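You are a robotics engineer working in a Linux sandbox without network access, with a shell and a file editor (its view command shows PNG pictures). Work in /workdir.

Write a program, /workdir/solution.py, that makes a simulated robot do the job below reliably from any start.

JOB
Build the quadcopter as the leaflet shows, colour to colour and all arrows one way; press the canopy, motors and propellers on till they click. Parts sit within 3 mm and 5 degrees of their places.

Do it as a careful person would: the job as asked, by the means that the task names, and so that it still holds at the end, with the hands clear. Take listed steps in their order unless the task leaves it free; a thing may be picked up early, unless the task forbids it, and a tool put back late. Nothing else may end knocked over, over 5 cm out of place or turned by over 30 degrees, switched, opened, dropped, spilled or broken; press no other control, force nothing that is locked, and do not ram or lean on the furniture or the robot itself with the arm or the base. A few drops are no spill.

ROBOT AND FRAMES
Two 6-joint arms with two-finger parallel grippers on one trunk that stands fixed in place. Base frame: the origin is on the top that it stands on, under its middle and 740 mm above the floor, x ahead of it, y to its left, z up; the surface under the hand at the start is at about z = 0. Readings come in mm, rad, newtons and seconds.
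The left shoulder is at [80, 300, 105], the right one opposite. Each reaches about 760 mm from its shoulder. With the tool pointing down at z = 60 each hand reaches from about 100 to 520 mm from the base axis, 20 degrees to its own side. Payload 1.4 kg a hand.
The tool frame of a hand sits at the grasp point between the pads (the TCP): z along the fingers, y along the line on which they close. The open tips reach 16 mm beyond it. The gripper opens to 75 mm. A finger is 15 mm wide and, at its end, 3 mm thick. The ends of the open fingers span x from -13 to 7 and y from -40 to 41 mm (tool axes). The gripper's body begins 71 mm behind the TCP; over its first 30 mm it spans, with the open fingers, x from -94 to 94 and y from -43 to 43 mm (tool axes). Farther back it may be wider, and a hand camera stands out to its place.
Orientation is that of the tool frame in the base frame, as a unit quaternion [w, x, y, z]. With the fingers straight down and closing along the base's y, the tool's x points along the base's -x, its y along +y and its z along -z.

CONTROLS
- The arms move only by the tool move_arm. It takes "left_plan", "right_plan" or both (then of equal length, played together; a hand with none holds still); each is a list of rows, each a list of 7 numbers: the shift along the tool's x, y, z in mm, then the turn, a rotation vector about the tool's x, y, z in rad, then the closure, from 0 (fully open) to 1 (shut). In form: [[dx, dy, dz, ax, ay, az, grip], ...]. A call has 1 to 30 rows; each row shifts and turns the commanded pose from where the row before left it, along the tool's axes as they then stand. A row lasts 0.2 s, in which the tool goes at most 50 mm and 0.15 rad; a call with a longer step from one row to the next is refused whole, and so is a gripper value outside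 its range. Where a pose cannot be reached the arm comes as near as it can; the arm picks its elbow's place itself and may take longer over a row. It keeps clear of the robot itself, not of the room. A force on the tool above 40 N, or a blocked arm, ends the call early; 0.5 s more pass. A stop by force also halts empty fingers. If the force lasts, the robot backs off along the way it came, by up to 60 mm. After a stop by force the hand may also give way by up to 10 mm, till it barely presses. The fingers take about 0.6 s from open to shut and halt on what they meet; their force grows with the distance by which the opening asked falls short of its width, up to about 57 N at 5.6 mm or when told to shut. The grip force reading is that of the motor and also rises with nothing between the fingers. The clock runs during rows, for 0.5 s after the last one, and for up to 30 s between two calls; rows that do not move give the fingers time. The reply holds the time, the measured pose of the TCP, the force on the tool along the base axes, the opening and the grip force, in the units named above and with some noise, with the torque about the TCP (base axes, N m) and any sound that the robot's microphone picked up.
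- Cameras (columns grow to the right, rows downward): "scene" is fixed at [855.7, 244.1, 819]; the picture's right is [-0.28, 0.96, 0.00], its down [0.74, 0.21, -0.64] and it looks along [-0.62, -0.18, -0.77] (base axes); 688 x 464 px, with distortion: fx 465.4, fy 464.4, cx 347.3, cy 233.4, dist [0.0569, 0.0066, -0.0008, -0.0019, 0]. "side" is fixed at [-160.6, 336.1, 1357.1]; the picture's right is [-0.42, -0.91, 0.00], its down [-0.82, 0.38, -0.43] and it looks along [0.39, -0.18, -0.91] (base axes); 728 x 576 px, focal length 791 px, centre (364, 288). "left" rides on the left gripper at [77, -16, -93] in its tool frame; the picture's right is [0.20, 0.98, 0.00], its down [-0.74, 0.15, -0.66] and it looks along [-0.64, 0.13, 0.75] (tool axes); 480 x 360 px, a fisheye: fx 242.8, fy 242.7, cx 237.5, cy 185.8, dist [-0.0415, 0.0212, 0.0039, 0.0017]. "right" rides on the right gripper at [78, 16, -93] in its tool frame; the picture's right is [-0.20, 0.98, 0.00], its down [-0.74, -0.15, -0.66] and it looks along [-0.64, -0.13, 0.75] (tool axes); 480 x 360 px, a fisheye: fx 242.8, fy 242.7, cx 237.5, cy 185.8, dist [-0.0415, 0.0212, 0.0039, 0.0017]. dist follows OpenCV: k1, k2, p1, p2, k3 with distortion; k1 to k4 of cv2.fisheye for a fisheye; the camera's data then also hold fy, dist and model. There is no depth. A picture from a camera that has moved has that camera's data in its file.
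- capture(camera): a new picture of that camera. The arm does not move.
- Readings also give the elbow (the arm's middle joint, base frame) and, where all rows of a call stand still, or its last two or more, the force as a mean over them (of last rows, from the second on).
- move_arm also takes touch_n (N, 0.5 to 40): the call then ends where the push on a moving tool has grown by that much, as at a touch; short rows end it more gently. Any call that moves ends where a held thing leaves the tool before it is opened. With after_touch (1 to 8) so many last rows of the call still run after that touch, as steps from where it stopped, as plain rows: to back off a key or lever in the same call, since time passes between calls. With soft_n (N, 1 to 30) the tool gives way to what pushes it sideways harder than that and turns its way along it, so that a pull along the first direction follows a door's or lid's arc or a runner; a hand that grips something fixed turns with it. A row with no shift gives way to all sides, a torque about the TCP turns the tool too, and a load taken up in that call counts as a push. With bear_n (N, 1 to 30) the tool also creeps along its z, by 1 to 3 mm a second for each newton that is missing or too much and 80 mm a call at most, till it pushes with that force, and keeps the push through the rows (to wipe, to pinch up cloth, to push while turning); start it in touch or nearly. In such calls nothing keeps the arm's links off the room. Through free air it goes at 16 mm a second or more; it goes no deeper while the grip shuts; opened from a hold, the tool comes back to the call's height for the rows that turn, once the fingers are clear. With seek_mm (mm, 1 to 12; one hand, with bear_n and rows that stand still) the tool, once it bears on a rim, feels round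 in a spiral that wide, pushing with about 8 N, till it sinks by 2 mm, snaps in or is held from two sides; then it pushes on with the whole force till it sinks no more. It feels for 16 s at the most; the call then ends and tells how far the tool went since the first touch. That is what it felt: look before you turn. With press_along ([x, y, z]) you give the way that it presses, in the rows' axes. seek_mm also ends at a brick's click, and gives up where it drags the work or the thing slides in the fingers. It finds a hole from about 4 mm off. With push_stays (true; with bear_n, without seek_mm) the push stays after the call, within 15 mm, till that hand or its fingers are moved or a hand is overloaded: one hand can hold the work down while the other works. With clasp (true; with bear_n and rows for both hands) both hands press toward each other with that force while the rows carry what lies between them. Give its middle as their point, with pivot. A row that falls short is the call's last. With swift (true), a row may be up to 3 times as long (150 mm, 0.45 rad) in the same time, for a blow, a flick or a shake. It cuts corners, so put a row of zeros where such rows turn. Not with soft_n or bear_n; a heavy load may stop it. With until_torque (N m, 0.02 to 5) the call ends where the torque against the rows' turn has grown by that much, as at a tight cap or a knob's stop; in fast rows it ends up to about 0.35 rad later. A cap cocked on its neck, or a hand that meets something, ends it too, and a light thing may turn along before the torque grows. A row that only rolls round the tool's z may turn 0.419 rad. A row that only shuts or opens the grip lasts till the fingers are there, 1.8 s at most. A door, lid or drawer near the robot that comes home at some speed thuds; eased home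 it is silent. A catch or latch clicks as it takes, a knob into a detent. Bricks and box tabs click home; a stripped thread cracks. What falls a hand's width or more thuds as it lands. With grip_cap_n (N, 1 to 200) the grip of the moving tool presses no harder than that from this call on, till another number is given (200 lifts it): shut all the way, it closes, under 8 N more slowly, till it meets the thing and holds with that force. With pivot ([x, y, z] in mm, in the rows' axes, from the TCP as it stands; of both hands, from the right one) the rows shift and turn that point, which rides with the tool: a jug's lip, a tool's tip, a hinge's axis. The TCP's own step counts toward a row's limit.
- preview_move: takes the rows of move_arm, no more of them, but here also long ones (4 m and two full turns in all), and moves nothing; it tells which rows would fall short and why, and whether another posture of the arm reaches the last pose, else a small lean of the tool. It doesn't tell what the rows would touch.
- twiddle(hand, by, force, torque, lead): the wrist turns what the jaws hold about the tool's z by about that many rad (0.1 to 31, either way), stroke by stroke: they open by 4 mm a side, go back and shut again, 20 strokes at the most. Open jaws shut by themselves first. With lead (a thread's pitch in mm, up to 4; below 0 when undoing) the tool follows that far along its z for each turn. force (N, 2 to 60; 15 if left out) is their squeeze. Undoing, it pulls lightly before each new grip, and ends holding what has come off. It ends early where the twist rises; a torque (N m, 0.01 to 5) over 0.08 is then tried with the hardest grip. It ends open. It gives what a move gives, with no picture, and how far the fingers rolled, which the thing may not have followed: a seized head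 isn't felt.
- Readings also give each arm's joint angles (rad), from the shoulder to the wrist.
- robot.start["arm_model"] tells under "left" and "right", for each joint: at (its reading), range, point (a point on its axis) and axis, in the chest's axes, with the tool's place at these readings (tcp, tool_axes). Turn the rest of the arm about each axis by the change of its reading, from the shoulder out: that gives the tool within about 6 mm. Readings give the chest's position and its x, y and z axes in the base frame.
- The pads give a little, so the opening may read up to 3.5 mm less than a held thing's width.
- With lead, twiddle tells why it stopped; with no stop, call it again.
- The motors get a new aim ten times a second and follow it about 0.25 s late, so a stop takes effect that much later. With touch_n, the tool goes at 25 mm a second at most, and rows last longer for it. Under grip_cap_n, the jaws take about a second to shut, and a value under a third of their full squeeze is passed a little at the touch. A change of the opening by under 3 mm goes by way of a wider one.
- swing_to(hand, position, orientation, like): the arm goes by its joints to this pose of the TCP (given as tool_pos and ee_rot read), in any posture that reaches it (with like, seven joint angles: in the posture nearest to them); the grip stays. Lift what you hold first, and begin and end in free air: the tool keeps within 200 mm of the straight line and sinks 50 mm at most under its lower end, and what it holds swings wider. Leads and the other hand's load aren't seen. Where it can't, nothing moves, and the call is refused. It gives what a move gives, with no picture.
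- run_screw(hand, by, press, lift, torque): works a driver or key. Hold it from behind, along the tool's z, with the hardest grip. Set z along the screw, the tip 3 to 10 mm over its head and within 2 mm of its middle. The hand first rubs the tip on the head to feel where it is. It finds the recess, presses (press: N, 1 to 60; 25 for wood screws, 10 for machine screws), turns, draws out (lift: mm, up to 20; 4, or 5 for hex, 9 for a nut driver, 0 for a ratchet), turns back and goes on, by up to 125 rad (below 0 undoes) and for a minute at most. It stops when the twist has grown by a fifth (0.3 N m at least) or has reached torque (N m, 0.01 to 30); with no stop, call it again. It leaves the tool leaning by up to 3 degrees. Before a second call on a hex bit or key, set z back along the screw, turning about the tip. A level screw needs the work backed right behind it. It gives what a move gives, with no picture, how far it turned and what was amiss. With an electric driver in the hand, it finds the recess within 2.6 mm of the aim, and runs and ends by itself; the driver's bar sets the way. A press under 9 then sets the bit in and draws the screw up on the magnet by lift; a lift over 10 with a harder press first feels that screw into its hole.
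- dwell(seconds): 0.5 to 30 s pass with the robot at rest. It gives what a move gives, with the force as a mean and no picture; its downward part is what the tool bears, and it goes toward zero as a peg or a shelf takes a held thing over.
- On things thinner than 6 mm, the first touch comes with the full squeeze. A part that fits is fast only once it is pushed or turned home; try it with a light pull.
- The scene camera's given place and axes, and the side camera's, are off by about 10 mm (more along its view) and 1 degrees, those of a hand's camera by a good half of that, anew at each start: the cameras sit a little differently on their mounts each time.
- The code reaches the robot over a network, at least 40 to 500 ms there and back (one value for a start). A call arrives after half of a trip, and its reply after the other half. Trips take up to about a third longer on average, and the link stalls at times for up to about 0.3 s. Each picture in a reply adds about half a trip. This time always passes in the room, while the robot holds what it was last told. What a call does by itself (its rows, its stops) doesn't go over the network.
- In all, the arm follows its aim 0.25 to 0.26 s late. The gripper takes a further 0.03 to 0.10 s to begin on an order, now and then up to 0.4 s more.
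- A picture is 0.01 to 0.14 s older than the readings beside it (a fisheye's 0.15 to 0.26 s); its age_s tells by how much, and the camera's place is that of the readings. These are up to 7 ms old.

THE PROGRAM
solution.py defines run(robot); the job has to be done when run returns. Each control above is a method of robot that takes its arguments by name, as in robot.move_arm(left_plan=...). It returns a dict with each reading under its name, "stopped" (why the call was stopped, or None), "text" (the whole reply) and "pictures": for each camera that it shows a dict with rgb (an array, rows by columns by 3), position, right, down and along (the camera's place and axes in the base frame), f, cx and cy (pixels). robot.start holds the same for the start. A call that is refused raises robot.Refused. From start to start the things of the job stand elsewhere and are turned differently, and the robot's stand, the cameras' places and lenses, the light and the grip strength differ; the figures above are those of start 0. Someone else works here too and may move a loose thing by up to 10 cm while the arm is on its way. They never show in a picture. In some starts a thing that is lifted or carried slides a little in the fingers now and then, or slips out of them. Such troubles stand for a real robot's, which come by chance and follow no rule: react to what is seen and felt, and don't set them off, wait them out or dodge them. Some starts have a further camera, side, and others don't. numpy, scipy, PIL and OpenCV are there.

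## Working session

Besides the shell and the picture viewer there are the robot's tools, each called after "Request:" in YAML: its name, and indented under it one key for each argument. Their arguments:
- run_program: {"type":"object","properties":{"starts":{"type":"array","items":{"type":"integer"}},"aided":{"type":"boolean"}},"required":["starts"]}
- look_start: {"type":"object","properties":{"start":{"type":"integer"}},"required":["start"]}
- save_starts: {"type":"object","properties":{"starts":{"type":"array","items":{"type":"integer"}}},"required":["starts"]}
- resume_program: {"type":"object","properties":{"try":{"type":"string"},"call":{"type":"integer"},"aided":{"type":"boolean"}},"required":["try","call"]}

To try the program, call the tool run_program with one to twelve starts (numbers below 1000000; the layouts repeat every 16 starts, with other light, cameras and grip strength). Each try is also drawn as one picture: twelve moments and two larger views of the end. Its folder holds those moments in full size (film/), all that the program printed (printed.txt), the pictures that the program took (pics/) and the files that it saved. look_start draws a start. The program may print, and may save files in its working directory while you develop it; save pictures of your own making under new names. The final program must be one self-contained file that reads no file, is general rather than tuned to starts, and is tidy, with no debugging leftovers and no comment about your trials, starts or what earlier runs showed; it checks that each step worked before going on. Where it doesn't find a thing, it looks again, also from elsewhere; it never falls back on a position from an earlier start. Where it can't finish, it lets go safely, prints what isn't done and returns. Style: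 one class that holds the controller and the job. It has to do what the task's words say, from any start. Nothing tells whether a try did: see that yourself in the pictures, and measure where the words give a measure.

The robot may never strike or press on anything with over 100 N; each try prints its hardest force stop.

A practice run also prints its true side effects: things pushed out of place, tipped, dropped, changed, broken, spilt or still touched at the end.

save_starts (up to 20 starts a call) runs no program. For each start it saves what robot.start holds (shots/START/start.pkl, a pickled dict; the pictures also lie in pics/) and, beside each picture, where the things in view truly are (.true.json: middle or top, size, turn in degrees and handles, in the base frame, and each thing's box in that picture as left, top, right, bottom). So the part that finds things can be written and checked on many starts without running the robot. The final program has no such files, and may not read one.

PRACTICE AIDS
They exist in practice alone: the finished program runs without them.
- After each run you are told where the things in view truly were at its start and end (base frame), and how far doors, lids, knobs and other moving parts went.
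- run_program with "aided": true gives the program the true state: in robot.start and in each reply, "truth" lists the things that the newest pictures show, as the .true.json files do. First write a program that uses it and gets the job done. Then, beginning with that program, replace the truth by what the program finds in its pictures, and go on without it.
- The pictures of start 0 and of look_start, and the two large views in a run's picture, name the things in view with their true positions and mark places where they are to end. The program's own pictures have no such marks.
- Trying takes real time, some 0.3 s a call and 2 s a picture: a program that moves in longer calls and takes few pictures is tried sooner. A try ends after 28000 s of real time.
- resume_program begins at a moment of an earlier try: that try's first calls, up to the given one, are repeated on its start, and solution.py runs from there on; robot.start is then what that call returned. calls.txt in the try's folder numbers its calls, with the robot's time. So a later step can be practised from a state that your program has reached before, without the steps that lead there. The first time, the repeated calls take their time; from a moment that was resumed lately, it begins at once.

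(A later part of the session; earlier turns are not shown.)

View /workdir/v/a.png

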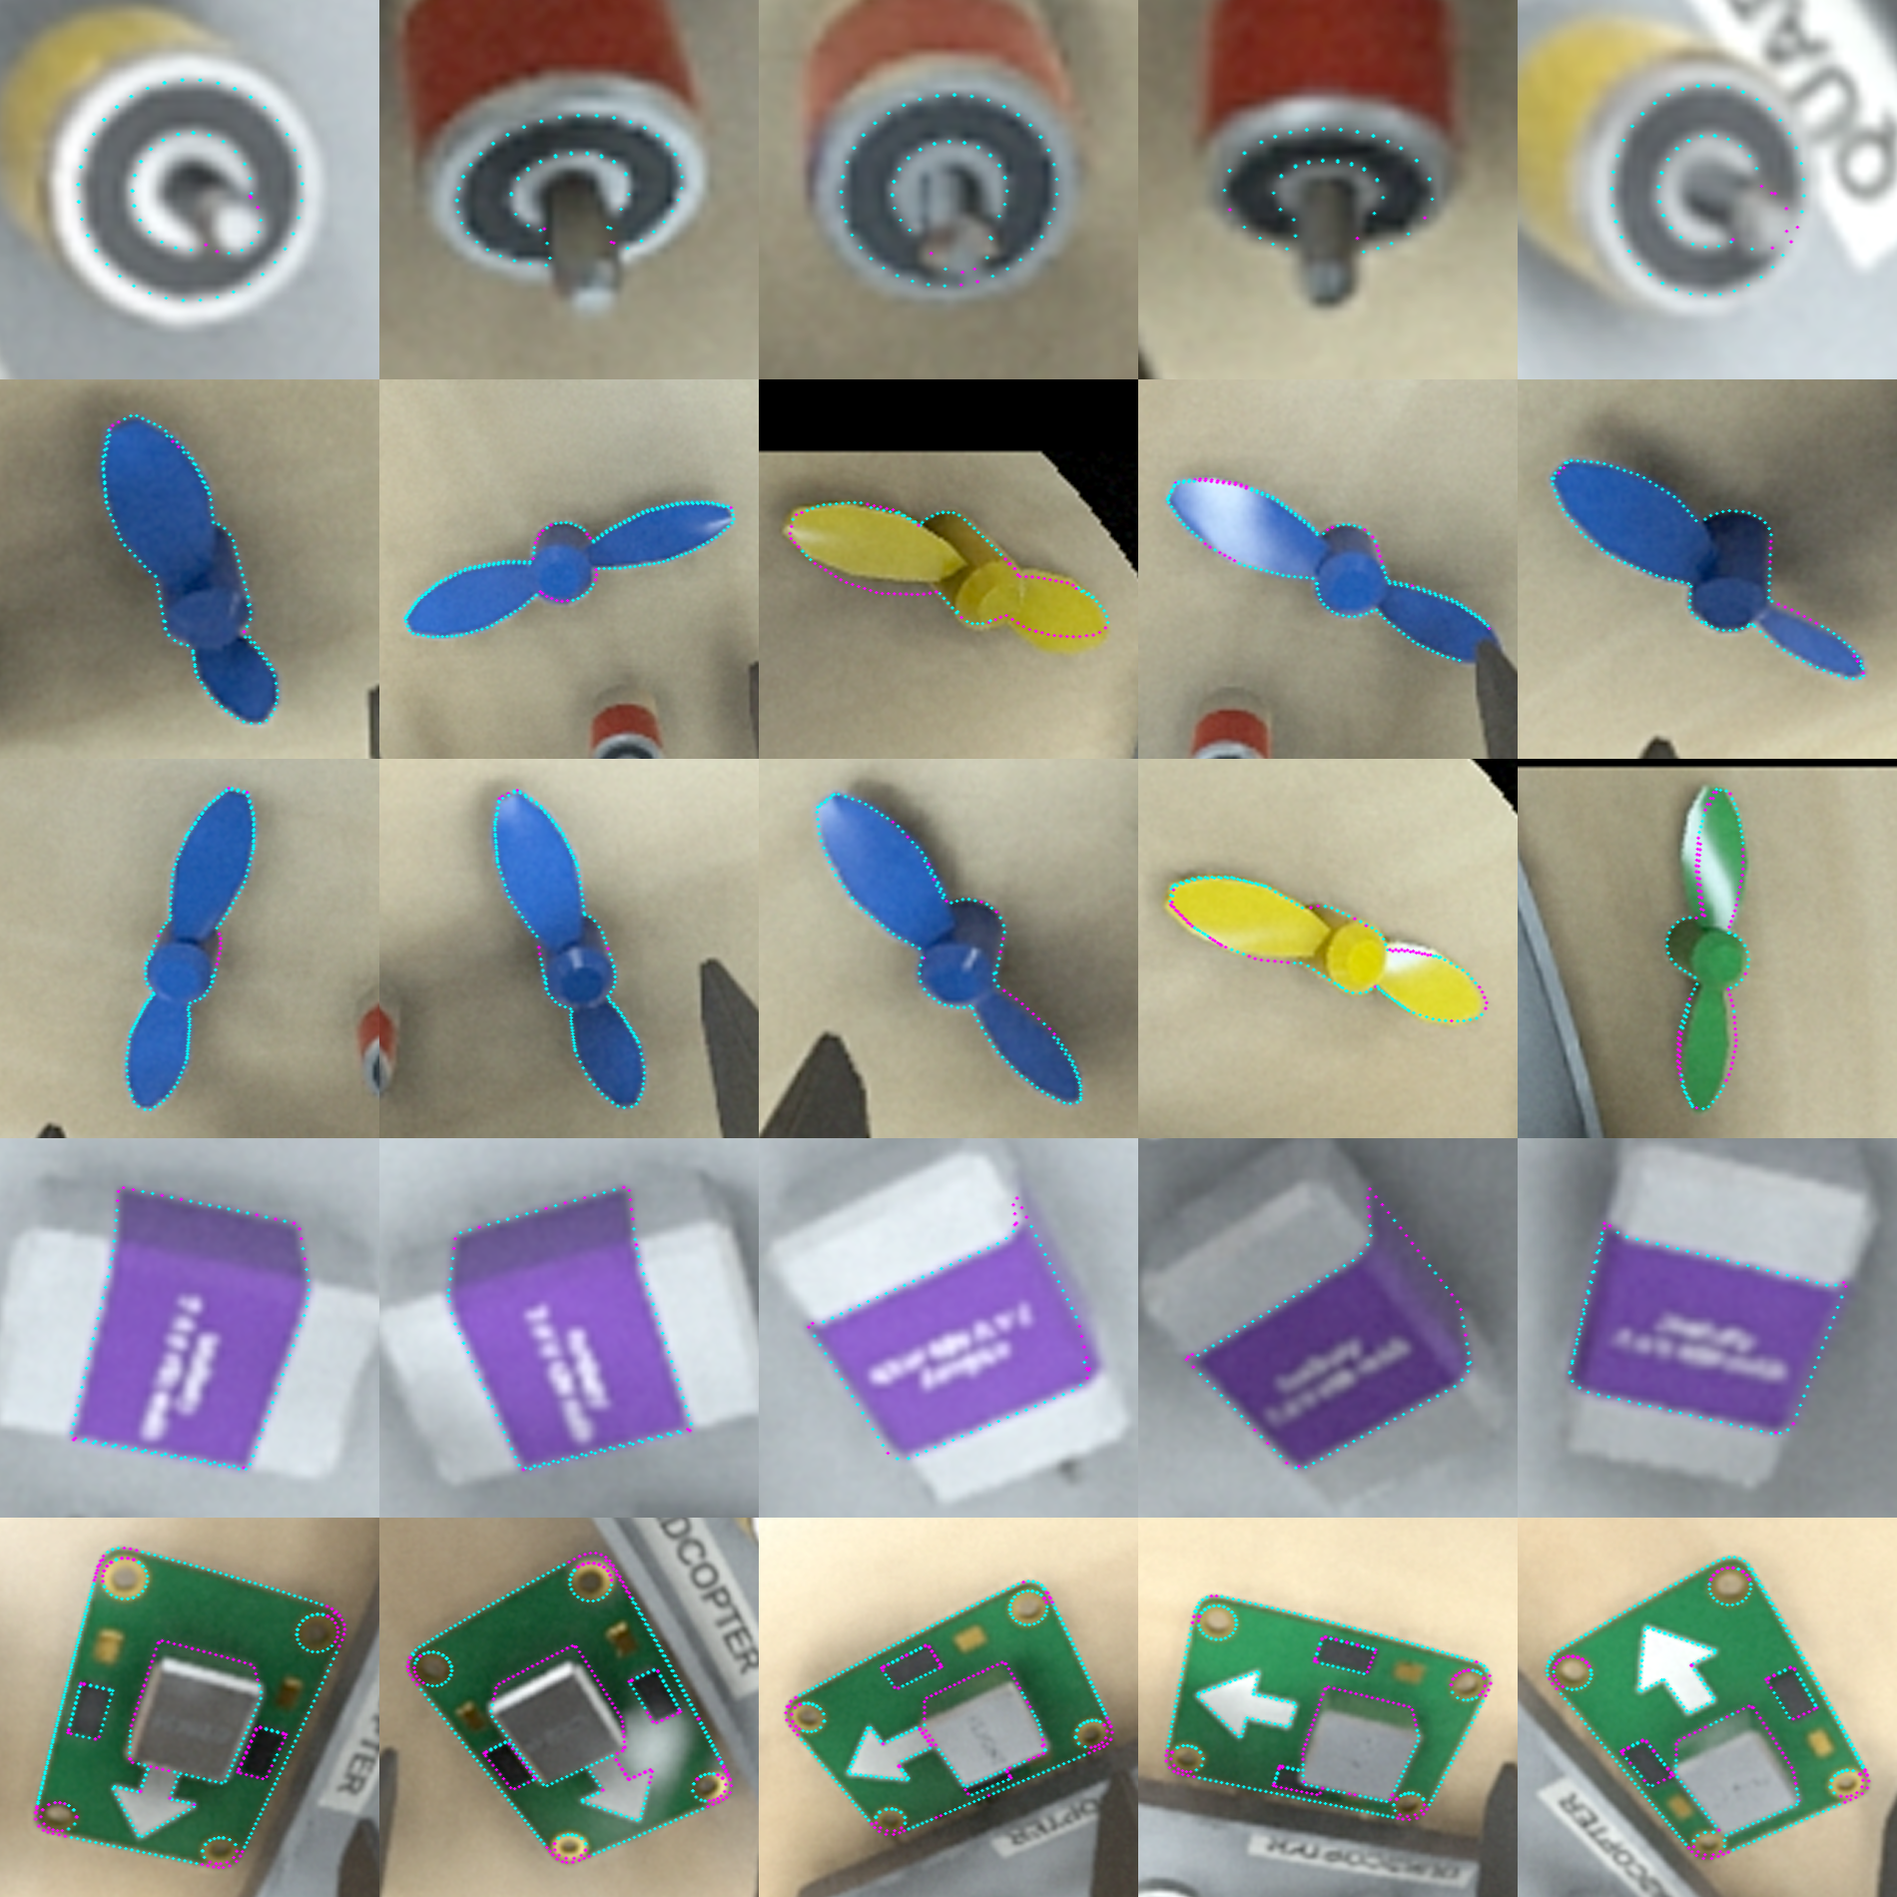

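View /workdir/v/canopy.png

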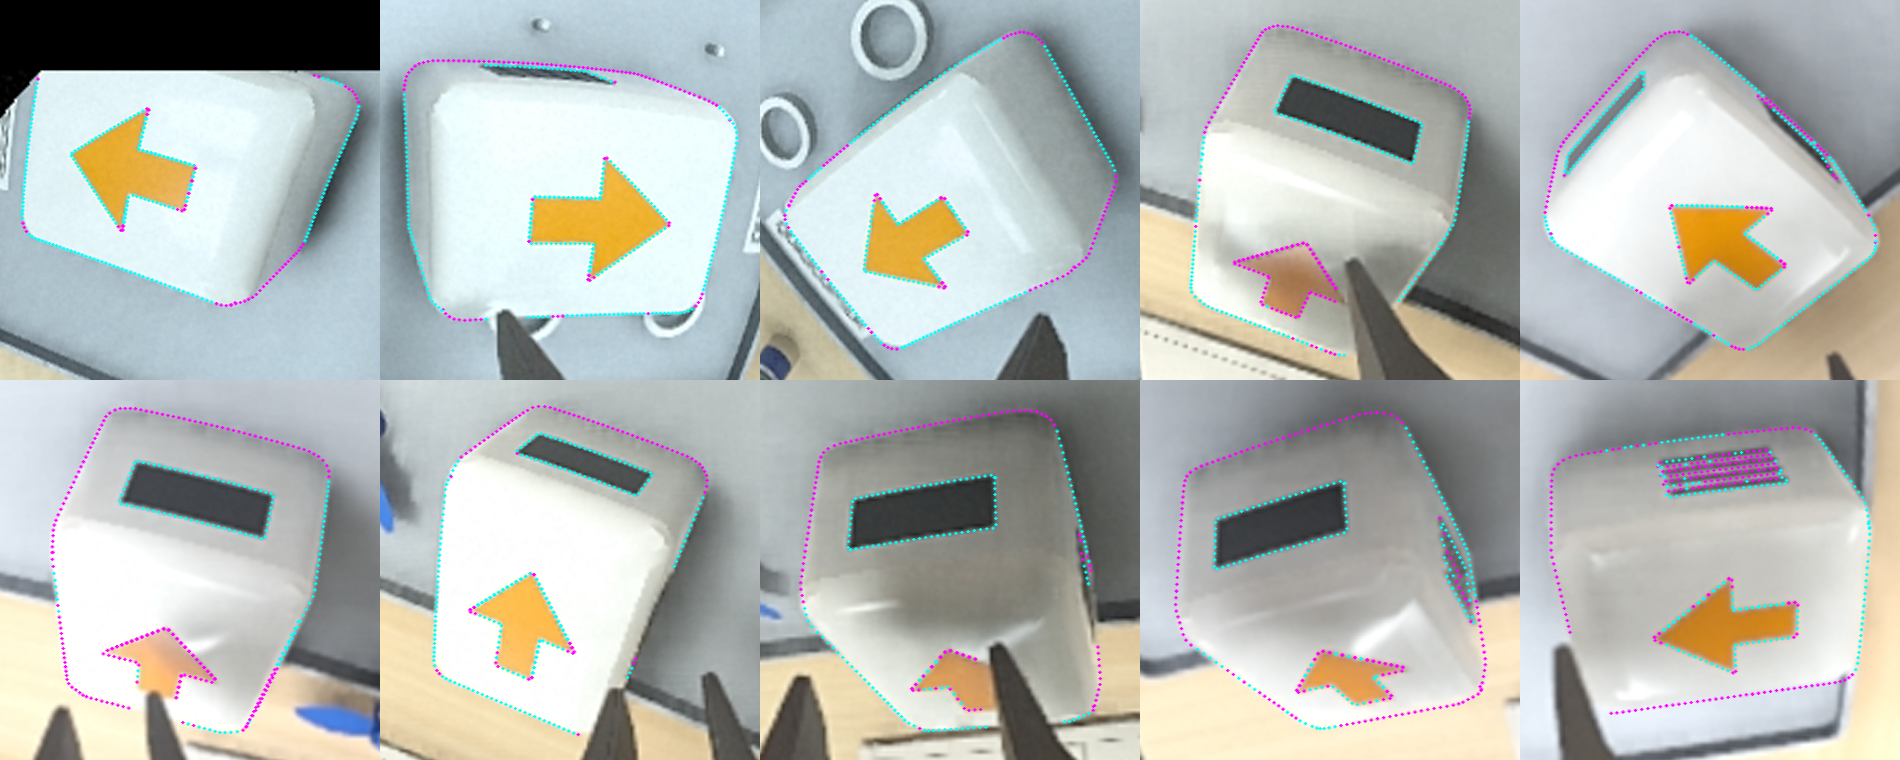

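```bash
cd /workdir; ls; ls dev runs; wc -l dev/*.py; cat dev/kin.py dev/ex.py
```

```text
dev
pics
runs
shots
solution.py
start0
v
dev:
a2.py
ba.py
battery.pkl
board.pkl
cal.pkl
canopy.pkl
e1.py
e2.py
e3.py
ex.py
f1.py
f2.py
f3.py
f4.py
f5.py
f6.py
f7.py
f8.py
f9.py
fing.pkl
frame.pkl
g1.py
g2.py
kin.py
models.py
motor.pkl
prop.pkl
tri.py
util.py
views.pkl
vis.py

runs:
002_start8
003_start8
004_start10
004_start11
004_start4
   22 dev/a2.py
   57 dev/ba.py
   52 dev/e1.py
   35 dev/e2.py
   26 dev/e3.py
   44 dev/ex.py
   14 dev/f1.py
   16 dev/f2.py
   12 dev/f3.py
   16 dev/f4.py
   19 dev/f5.py
   13 dev/f6.py
   16 dev/f7.py
   23 dev/f8.py
   30 dev/f9.py
   13 dev/g1.py
   18 dev/g2.py
   36 dev/kin.py
   46 dev/models.py
   17 dev/tri.py
   39 dev/util.py
  127 dev/vis.py
  691 total
import numpy as np
from scipy.spatial.transform import Rotation as Rot
def rv(v): return Rot.from_rotvec(v).as_matrix()
def logR(R): return Rot.from_matrix(R).as_rotvec()
def pose(R=None,p=None):
    T=np.eye(4)
    if R is not None: T[:3,:3]=R
    if p is not None: T[:3,3]=p
    return T
DOWN=np.diag([-1.,1,-1])
def Rz(a): return rv([0,0,a])
class Kin:
    def __init__(s,m,chest):
        k=[0,1,3,4,5,6]
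        s.at=np.array(m['at'])[k]; s.rng=np.array(m['range'])[k]
        s.pt=np.array(m['point'])[k]+chest; s.ax=np.array(m['axis'])[k]; s.ax/=np.linalg.norm(s.ax,axis=1)[:,None]
        s.T0=pose(Rot.from_matrix(np.array(m['tool_axes']).T).as_matrix(),np.array(m['tcp'])+chest)
    def fk(s,q,jac=False):
        T=np.eye(4); A=[];P=[]
        for i in range(6):
            A.append(T[:3,:3]@s.ax[i]); P.append(T[:3,:3]@s.pt[i]+T[:3,3])
            R=rv(s.ax[i]*(q[i]-s.at[i])); T=T@pose(R,s.pt[i]-R@s.pt[i])
        T=T@s.T0
        if not jac: return T
        A=np.array(A);P=np.array(P)
        return T,np.vstack([np.cross(A,T[:3,3]-P).T,A.T]),P
    def ik(s,T,q=None):
        if q is None:
            q=s.at.copy(); d=T[:2,3]-s.pt[0,:2]; q[0]=np.arctan2(d[1],d[0])*s.ax[0,2]
        q=q.copy()
        for _ in range(60):
            F,J,_p=s.fk(q,True); e=np.r_[T[:3,3]-F[:3,3],200*logR(T[:3,:3]@F[:3,:3].T)]; J[3:]*=200
            if np.abs(e).max()<.02: break
            d=np.linalg.solve(J.T@J+25*np.eye(6),J.T@e); q+=d*min(1,.4/np.abs(d).max())
        q[5]=(q[5]+np.pi)%(2*np.pi)-np.pi
        return q,np.abs(e).max()
import time,os,pickle
np.set_printoptions(precision=2,suppress=True,linewidth=200)
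def meas(r,h): return pose(Rot.from_quat(np.roll(r[h+'_ee_rot'],-1)).as_matrix(),r[h+'_tool_pos'])
def P(x,y,z,yaw=0,lean=0,side=0): return pose(Rz(np.radians(yaw))@rv([0,-np.radians(lean),0])@rv([np.radians(side),0,0])@DOWN,[x,y,z])
class Ex:
    def __init__(s,robot):
        s.robot=robot; s.r=robot.start; s.log=[]
        s.K={h:Kin(robot.start['arm_model'][h],np.array([0,0,105.])) for h in ('left','right')}
        s.cmd={h:s.K[h].T0.copy() for h in s.K}; s.g={h:0 for h in s.K}
    def rows(s,h,T,step=40):
        A=s.cmd[h]; d=T[:3,3]-A[:3,3]; w=logR(A[:3,:3].T@T[:3,:3])
        n=int(max(1,np.ceil(np.linalg.norm(d)/step),np.ceil(np.linalg.norm(w)/.14)))
        return [list((A[:3,:3]@rv(w*i/n)).T@d/n)+list(w/n)+[s.g[h]] for i in range(n)]
    def ok(s,h,T):
        K=s.K[h]; q,e=K.ik(T); return e<.1 and np.minimum(q-K.rng[:,0],K.rng[:,1]-q).min()>.03
    def go(s,h,T,g=None,show=False,check=True,step=40,**k):
        if g is not None: s.g[h]=g
        rows=s.rows(h,T,step)
        if check:
            if not s.ok(h,T): print('no ik',T[:3,3]); return None
            p=s.robot.preview_move(**{h+'_plan':rows})
            if 'short' in p['text'] and 'row ' in p['text']: print(T[:3,3],p['text']); return None
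        r=s.robot.move_arm(**{h+'_plan':rows},**k); s.cmd[h]=T; s.r=r
        s.log.append(('move',h,T,r)); M=meas(r,h)
        print(h,'t',r['time_s'],'err',M[:3,3]-T[:3,3],np.degrees(logR(M[:3,:3]@T[:3,:3].T)),r[h+'_force'],r['stopped'])
        if show: print(r['text'])
        return r
    def cap(s,c,tag=''):
        r=s.robot.capture(camera=c); s.log.append(('pic',c,tag,r['pictures'][c],s.r,r.get('truth'))); return r
    def see(s,h,T,tag='',g=None):
        if s.go(h,T,g): s.cap(h,tag)
    def save(s): pickle.dump((s.robot.start,s.log),open('log.pkl','wb'))
    def goq(s,h,q,g=None,**k):
        K=s.K[h]; q0=K.ik(s.cmd[h],np.array(s.r[h+'_joint angles'])[[0,1,3,4,5,6]])[0]
        if g is not None: s.g[h]=g
        for n in range(1,31):
            Ts=[s.cmd[h]]+[K.fk(q0+(q-q0)*(i+1)/n) for i in range(n)]; d=[np.linalg.inv(a)@b for a,b in zip(Ts,Ts[1:])]
            rows=[list(x[:3,3])+list(logR(x[:3,:3]))+[s.g[h]] for x in d]
            if max(np.linalg.norm(r[:3]) for r in rows)<45 and max(np.linalg.norm(r[3:6]) for r in rows)<.145: break
        if k.pop('check',True):
            if min(T[2,3] for T in Ts)<68: return None
            p=s.robot.preview_move(**{h+'_plan':rows})
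            if 'short' in p['text'] and 'row ' in p['text']: print(p['text'][:200]); return None
        s.r=s.robot.move_arm(**{h+'_plan':rows},**k); s.cmd[h]=Ts[-1]; s.log.append(('move',h,Ts[-1],s.r)); return s.r
```

```bash
cd /workdir; cat dev/vis.py dev/models.py
```

```text
import numpy as np, cv2
from scipy.spatial import ConvexHull
from kin import *
inv=np.linalg.inv
GAMMA=[2.1]
def apply(T,X): return X@T[:3,:3].T+T[:3,3]
def unit(v): return v/(np.linalg.norm(v,axis=-1,keepdims=True)+1e-12)
def nudge(T,d): return pose(rv(d[3:])@T[:3,:3],T[:3,3]+d[:3])
def gap(A,B): return np.r_[A[:3,3]-B[:3,3],logR(A[:3,:3]@B[:3,:3].T)]
def ramp(x,a,b): return np.clip((x-a)/(b-a),0,1)
PAINTS=['plain','red','green','yellow','blue','purple','dark','white']
class Shape:
    def __init__(s,solids):
        s.solids=solids; V=[];E=[];N=[];planes=[];s.first=[];own=[];n=0
        for k,(pts,paint) in enumerate(solids):
            hull=ConvexHull(pts); eq=hull.equations
            for f,(tri,nb) in enumerate(zip(hull.simplices,hull.neighbors)):
                for c,g in enumerate(nb):
                    if g>f and eq[f,:3]@eq[g,:3]<.99999:
                        E.append(np.delete(tri,c)+n); N.append([eq[f,:3],eq[g,:3]]); own.append(k)
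            s.first.append(sum(map(len,planes))); planes.append(np.unique(eq.round(5),axis=0)); V.append(pts); n+=len(pts)
        s.V=np.vstack(V); s.E=np.array(E); s.N=np.array(N); s.own=np.array(own); s.planes=np.vstack(planes).astype(np.float32)
        s.sharp=(s.N[:,0]*s.N[:,1]).sum(1)<.75
        s.paint=np.array([PAINTS.index(p.split()[-1]) for _,p in solids]+[0])
        s.shade=np.array([p.startswith('shaded') for _,p in solids]+[False])
    def cast(s,T,origin,dirs):
        o=((origin-T[:3,3])@T[:3,:3]).astype(np.float32); d=(dirs@T[:3,:3]).astype(np.float32)
        den=s.planes[:,:3]@d.T+np.float32(1e-9); t=-(s.planes[:,:3]@o+s.planes[:,3])[:,None]/den
        a=np.maximum.reduceat(np.where(den<0,t,-1e6),s.first); b=np.minimum.reduceat(np.where(den>0,t,1e6),s.first)
        a[(a>b)|(a<0)]=1e6; k=a.argmin(0); dist=a.min(0)
        return dist,np.where(dist<1e6,k,-1)
class View:
    def __init__(s,p,T=None):
        s.p=p; s.T=pose(Rot.from_matrix(np.array([p['right'],p['down'],p['along']]).T).as_matrix(),p['position']) if T is None else T
        s.f=np.array([p['f'],p.get('fy',p['f'])]); s.c=np.array([p['cx'],p['cy']]); s.k=np.array(p.get('dist',[0]*5),float); s.fish=p.get('model')=='fisheye'
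        s.rgb=p['rgb'].astype(np.float32); h,w=s.rgb.shape[:2]; s.size=np.array([w,h])
        r,g,b=cv2.split(cv2.GaussianBlur(s.rgb,(0,0),.6)+6); v=np.maximum(np.maximum(r,g),b); lv=np.log(v)*1.6
        s.maps=np.stack([0*r,ramp(1-np.maximum(g,b)/r,.27,.5),ramp(1-np.maximum(r,b)/g,.06,.25),ramp(1-b/np.minimum(r,g),.36,.6)*ramp(g/r,.42,.52)*ramp(r/g,.8,.9),
            ramp(1-np.maximum(r,g)/b,.15,.32)*ramp(g/r,.88,.98),ramp(1-g/np.minimum(r,b),.06,.2)*ramp(b/r,1,1.15),-lv,np.log(b)*1.6])
        y,x=np.mgrid[:h,:w]; s.valid=(x>1)&(y>1)&(x<w-2)&(y<h-2)
        if s.fish: s.valid&=(np.hypot(x-s.c[0],y-s.c[1])<1.12*s.f[0])&(y<.86*h)
        s.clear=s.valid
    def pixel(s,X):
        c=(X-s.T[:3,3])@s.T[:3,:3]; k=s.k
        if s.fish:
            r=np.hypot(c[...,0],c[...,1])+1e-9; th=np.minimum(np.arctan2(r,c[...,2]),1.6); t=th*th
            return c[...,:2]*(th*(1+t*(k[0]+t*(k[1]+t*(k[2]+t*k[3]))))/r)[...,None]*s.f+s.c
        x,y=c[...,0]/c[...,2],c[...,1]/c[...,2]; t=x*x+y*y; d=1+t*(k[0]+t*(k[1]+t*k[4]))
        return np.stack([x*d+2*k[2]*x*y+k[3]*(t+2*x*x),y*d+k[2]*(t+2*y*y)+2*k[3]*x*y],-1)*s.f+s.c
    def rays(s,uv):
        u=((uv-s.c)/s.f).reshape(-1,1,2).astype(float)
        u=(cv2.fisheye if s.fish else cv2).undistortPoints(u,np.eye(3),s.k)[:,0]
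        return unit(np.c_[u,np.ones(len(u))])@s.T[:3,:3].T
    def ground(s,uv,z):
        d=s.rays(uv); o=s.T[:3,3]; return o+d*((z-o[2])/np.minimum(d[:,2],-1e-3))[:,None]
    def index(s,uv):
        i=np.clip(np.rint(uv).astype(int),0,s.size-1); return i[...,1],i[...,0]
    def mask(s,shape,T,grow=0):
        m=np.zeros(s.valid.shape,np.uint8); V=apply(T,shape.V); o=s.T[:3,3]
        for pts,_ in shape.solids:
            P=apply(T,pts)
            for tri in ConvexHull(P).simplices:
                a=P[tri]; b=np.roll(a,-1,0); t=np.linspace(0,1,4,endpoint=False)[:,None]
                cv2.fillPoly(m,[np.rint(s.pixel((a[:,None]+t*(b-a)[:,None]).reshape(-1,3))).astype(np.int32)],1)
        return cv2.dilate(m,cv2.getStructuringElement(cv2.MORPH_ELLIPSE,(2*grow+1,)*2))>0
class Outline:
    """Visible colour edges of a shape in a view."""
    def __init__(s,view,shape,T,others=(),step=2.):
        s.view=view; o=view.T[:3,3]; V=apply(T,shape.V); a,b=V[shape.E[:,0]],V[shape.E[:,1]]
        front=np.einsum('efk,ek->ef',shape.N@T[:3,:3].T,o-a)>0
        e=np.flatnonzero((front[:,0]!=front[:,1])|(front.all(1)&shape.sharp))
        L=np.minimum(np.linalg.norm(view.pixel(a[e])-view.pixel(b[e]),axis=1),300); n=np.maximum(np.rint(L/step),1).astype(int)
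        t=np.concatenate([(np.arange(k)+.5)/k for k in n]); w=np.repeat(L/n/2,n); e=np.repeat(e,n)
        X=a[e]+t[:,None]*(b[e]-a[e]); uv=view.pixel(X); tan=unit(view.pixel(X+.01*(b[e]-a[e]))-uv); nor=tan[:,::-1]*[1,-1]
        k=view.clear[view.index(uv)]&(w>.1); e,t,w,X,uv,nor=[x[k] for x in (e,t,w,X,uv,nor)]; m=len(e)
        paint=np.zeros((2,0),int); shade=np.zeros(0); k=np.zeros(0,bool)
        if m:
            d=view.rays(np.vstack([uv,uv-.8*nor,uv+.8*nor])); dist,solid=shape.cast(T,o,d); paint=shape.paint[solid]; shade=shape.shade[solid]
            for sh,U in others:
                d2,s2=sh.cast(U,o,d); near=d2<dist; dist=np.where(near,d2,dist); paint=np.where(near,sh.paint[s2],paint); shade=shade&~near; solid=np.where(near,-1,solid)
            paint=paint[m:].reshape(2,m); shade=shade[m:].reshape(2,m).astype(int); shade=(shade[0]-shade[1])*(paint[0]==paint[1])
            k=(dist[:m]>np.linalg.norm(X-o,axis=1)-1.5)&((paint[0]!=paint[1])|(shade!=0))&(solid[m:].reshape(2,m)==shape.own[e]).any(0)
            paint=np.where(shade!=0,np.where([shade>0,shade<0],PAINTS.index('dark'),0),paint)
        s.e,s.t,s.w,s.X,s.uv,s.n=[x[k] for x in (e,t,w,X,uv,nor)]; s.paint=paint[:,k]; s.local=apply(inv(T),s.X)
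    def contrast(s,uv):
        v=s.view; n=1.5*s.n[:,None]; a=v.index(uv-n); b=v.index(uv+n); p,q=s.paint[:,:,None]
        one=np.clip(v.maps[(p,*a)]-v.maps[(p,*b)],-1,1); two=np.clip(v.maps[(q,*b)]-v.maps[(q,*a)],-1,1)
        wp,wq=[np.where(x==0,0,np.where(x<6,1,.25)) for x in (p,q)]
        return (one*wp+two*wq)/(wp+wq)*(v.clear[a]&v.clear[b])
    def shift(s,reach,depths=(0,)):
        g=np.arange(-reach,reach+.1,2); d=np.stack(np.meshgrid(g,g),-1).reshape(-1,2); best=(-1e9,0); ray=unit(s.X.mean(0)-s.view.T[:3,3])
        for z in depths:
            uv=s.view.pixel(s.X+z*ray); sc=s.w@s.contrast(uv[:,None]+d)*(1-.1*(d*d).sum(1)/reach**2)
            if sc.max()>best[0]: best=(sc.max(),uv-s.uv+d[np.argmax(sc)])
        return best[1]
    def match(s,reach,shift=0):
        g=np.arange(-reach-1,reach+1.1,.5); uv=(s.uv+shift)[:,None]+g[:,None]*s.n[:,None]; tan=(s.n[:,::-1]*[1,-1])[:,None]
        prof=sum(cv2.remap(s.view.rgb,(uv+k*tan).astype(np.float32),None,cv2.INTER_CUBIC) for k in (-.7,0,.7))/3
        prof=np.maximum(prof,0); lin=prof**GAMMA[0]; grad=np.linalg.norm(lin[:,3:]-lin[:,:-3],axis=2); g=(g[3:]+g[:-3])/2
        a,b,c=grad[:,:-2],grad[:,1:-1],grad[:,2:]; off=g[1:-1]+.25*(a-c)/np.minimum(a-2*b+c,-1e-3)*((b>=a)&(b>c))
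        at=(s.uv+shift)[:,None]+off[...,None]*s.n[:,None]; peak=(b>=a)&(b>c); b=np.linalg.norm(prof[:,4:-1]-prof[:,1:-4],axis=2); con=s.contrast(at)*peak*ramp(b,4,12)
        k=np.argmax(con*(1-.4*(g[1:-1]/reach)**2)*b**.25,1); i=np.arange(len(k))
        s.found=at[i,k]; s.good=ramp(con[i,k],.15,.5); lum=prof.sum(2); s.dl=(lum[i,k+4]-lum[i,k+1])/(b[i,k]*1.73+1e-6)
    def rows(s,T):
        X=apply(T,s.local); uv=s.view.pixel(X); g=np.stack([((s.view.pixel(X+.01*e)-uv)*s.n).sum(1)*100 for e in np.eye(3)],1)
        return ((s.found-uv)*s.n).sum(1),np.c_[g,np.cross(X-T[:3,3],g)]
def fit(view,shape,T0,cov,others=(),search=0,reaches=(5,3,2),step=2.,depths=(0,)):
    T=T0; I0=inv(cov); H=I0
    for it,reach in enumerate(reaches):
        o=Outline(view,shape,T,others,step)
        if len(o.w)<8: return T0,cov,0.,o
        o.match(reach,o.shift(search,depths) if search and it==0 else 0)
        for k in range(5):
            r,J=o.rows(T); scale=1e3 if (k==0 and it==0) else max(reach/2/(k+1),.5)
            w=o.w*o.good/(1+(r/scale)**2)**2/.6**2; H=I0+J.T@(w[:,None]*J)
            T=nudge(T,np.linalg.solve(H,J.T@(w*r)-I0@gap(T,T0)))
    r,_=o.rows(T); o.r=r
    return T,inv(H),float(o.w@(o.good*(np.abs(r)<1))/o.w.sum()),o
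def ring(r,z,x=0,y=0,n=20):
    a=np.arange(n)*2*np.pi/n; r=r*(1+(np.pi/n)**2/3); return np.c_[x+r*np.cos(a),y+r*np.sin(a),np.full(n,z)]
def rod(r,z0,z1,x=0,y=0,n=20,r1=None): return np.vstack([ring(r,z0,x,y,n),ring(r1 or r,z1,x,y,n)])
def prism(xy,z0,z1): return np.array([[x,y,z] for z in (z0,z1) for x,y in xy],float)
def oblong(a,b,r=0,x=0,y=0):
    if not r: return [(x+i*a,y+j*b) for i in (1,-1) for j in (1,-1)]
    return [(x+i*(a-r+r*np.cos(t)),y+j*(b-r+r*np.sin(t))) for i in (1,-1) for j in (1,-1) for t in np.linspace(0,np.pi/2,4)]
def arrow(tip,neck,tail,head,stem,z,paint):
    return [(prism([(0,tip),(head,neck),(-head,neck)],z,z+.1),paint),(prism([(i*stem,y) for i in (1,-1) for y in (neck-.5,tail)],z,z+.1),paint)]
from vis import *
CUPS={'red':(-1,-1),'green':(1,-1),'yellow':(-1,1),'blue':(1,1)}
def frame(c=62,ro=12,ri=9,z0=8,zt=22,zb=8,zd=12,a=28,b=38,rr=8,aw=6,zab=8,zat=12,nw0=14,nw1=9,ny=60,px=18,py=27,pr=3.5,pz=35,tip=-58,neck=-49,tail=-41,head=7,stem=3,pinr=1.8,ax=0.):
    S=[(prism(oblong(a,b,rr),zb,zd),'dark'),(prism([(i*w,-y) for i in (1,-1) for w,y in ((nw0,b-1),(nw1,ny))],zb,zd),'dark')]+arrow(tip,neck,tail,head,stem,zd,'white')
    for col,(i,j) in CUPS.items():
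        S+=[(rod(ro,z0,zt,i*c,j*c),col),(rod(ri,zt,zt+.05,i*c,j*c),'shaded '+col),
            (prism([(i*(d+e+k*aw*.7071),j*(d-e-k*aw*.7071)) for d,e in ((20,ax),(c-7,0)) for k in (1,-1)],zab,zat),'dark'),
            (rod(pr,zd,pz,i*px,j*py,10),'yellow'),(rod(pinr,pz,42.5,i*px,j*py,8),'plain')]
    return S
def fingers(w=75,xf=6.,xb0=-6.,t0=2.5,z1=-11.,xb1=-25.,t1=7.,z2=-50.,xb2=-55.,t2=26.,z3=-62.,t3=26.,xf1=6.,xf2=6.,y0=0.,y1=0.,y2=0.,tb=2.,zb0=16.):
    S=[]
    secs=[[(xf,y0,16),(xf,t0,16),(xb0,y0,zb0),(xb0,tb,zb0)],[(xf1,y1,z1),(xf1,t1,z1),(xb1,y1,z1),(xb1,y1+4,z1)],[(xf2,y2,z2),(xf2,t2,z2),(xb2,y2,z2),(xb2,y2+8,z2)],[(xf2,y2,z3),(xf2,t3,z3),(xb2-15,y2,z3),(xb2-15,y2+8,z3)]]
    for s in (1,-1):
        for a,b in zip(secs,secs[1:]): S.append(((np.array(a+b)+[0,w/2,0])*[1,s,1],'dark'))
    return S
def motor(col='red',r=8.5,b0=8.5,b1=19.,zt=21.,ro=6.6,ri=3.2,sr=1.8):
    return [(rod(8.3,0,zt-1),'plain'),(rod(8.3,zt-1,zt,r1=7.5),'plain'),(rod(r,b0,b1),col),(rod(ro,zt,zt+.05),'dark'),(rod(ri,zt,zt+.1,n=12),'plain'),(rod(sr,zt,30,n=8),'plain')]
def prop(col='blue',r=5.5,zh=15.,rt=3.,zt=16.5,zb=12.,pitch=.25,x0=4.,w0=1.5,w1=4.6,w2=6.2,w3=5.8,w4=3.8,w5=1.5,x5=36.):
    S=[(np.vstack([rod(r,0,zh,n=12),ring(rt,zt,n=12)]),col)]
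    B=np.array([(x,k*w,zb+k*w*pitch+d) for x,w in ((x0,w0),(11,w1),(19,w2),(26,w3),(32,w4),(x5,w5)) for k in (1,-1) for d in (-.5,.5)])
    return S+[(B,col),(B*[-1,-1,1],col)]
def battery(a=14.1,bb=11.,h=18.1,ch=1.5):
    sec=lambda a,h,ys,z0:np.array([(i*x,y,z) for i in (1,-1) for y in ys for x,z in ((a-ch,z0),(a,ch),(a,h-ch),(a-ch,h))])
    return [(sec(a-.1,h-.1,(-22,22),.1),'plain'),(sec(a,h,(-bb,bb),0),'purple')]
def board(a=23.5,b=33.,rr=4.,t=2.,px=18.,py=27.,ro=4.,ri=2.3,ca=10.,cb=10.,cy=8.,tip=-30.,neck=-18.,tail=-7.,head=9.,stem=3.5,kx=17.,ky=0.,ka=3.,kb=5.5,kh=1.5):
    S=[(prism(oblong(a,b,rr),0,t),'green'),(prism(oblong(ca,cb,0,0,cy),t,14),'plain')]+arrow(tip,neck,tail,head,stem,t,'white')
    for i in (1,-1):
        S.append((prism(oblong(ka,kb,0,i*kx,ky),t,t+kh),'dark'))
        for j in (1,-1): S+=[(rod(ro,t,t+.05,i*px,j*py,12),'plain')]
    return S
def canopy(a=27.5,b=37.,rr=7.,zs=38.,a1=27.5,b1=37.,ins=4.,h=44.5,tip=-20.,neck=-3.,tail=14.,head=13.,stem=5.,vy=0.,vb=14.,v0=14.,vd=5.,vh=2.5,wa=14.,w0=20.,w1=32.):
    lay=lambda a,b,r,z:prism(oblong(a,b,r),z,z)[:16]
    S=[(np.vstack([lay(a,b,rr,0),lay(a1,b1,rr,zs),lay(a1-.3*ins,b1-.3*ins,rr-.3*ins,zs+.7*(h-zs)),lay(a1-ins,b1-ins,rr-.7*ins,h)]),'white')]+arrow(tip,neck,tail,head,stem,h,'yellow')
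    S+=[(prism(oblong(max(a,a1)+.1,vb,0,0,vy),v0+k*vd,v0+k*vd+vh),'dark') for k in range(4)]
    S.append((prism(oblong(wa,1,0,0,.9-max(b,b1)),w0,w1),'dark'))
    return S
def draw(view,outs,half=None,size=480,c=None):
    from util import crop
    uv=np.vstack([view.pixel(apply(T,o.local)) for o,T in outs])
    if c is None: c=(uv.max(0)+uv.min(0))/2 if len(uv) else view.c
    half=half or (np.ptp(uv,axis=0).max()/2+10 if len(uv) else 200); im=crop(view.p['rgb'],c,half,size); im=(255*(im/255.)**.75).astype(np.uint8); s=size/2/half
    for o,T in outs:
        if not len(o.w): continue
        u=view.pixel(apply(T,o.local)); ok=(o.good>.5)&(np.abs(o.rows(T)[0])<1) if hasattr(o,'good') else np.zeros(len(u),bool)
        for p,k in zip(u,ok): cv2.circle(im,tuple(np.rint((p-c+half)*s*8).astype(int).tolist()),8,(255,255,0) if k else (255,0,255),-1,cv2.LINE_AA,3)
    return im
```

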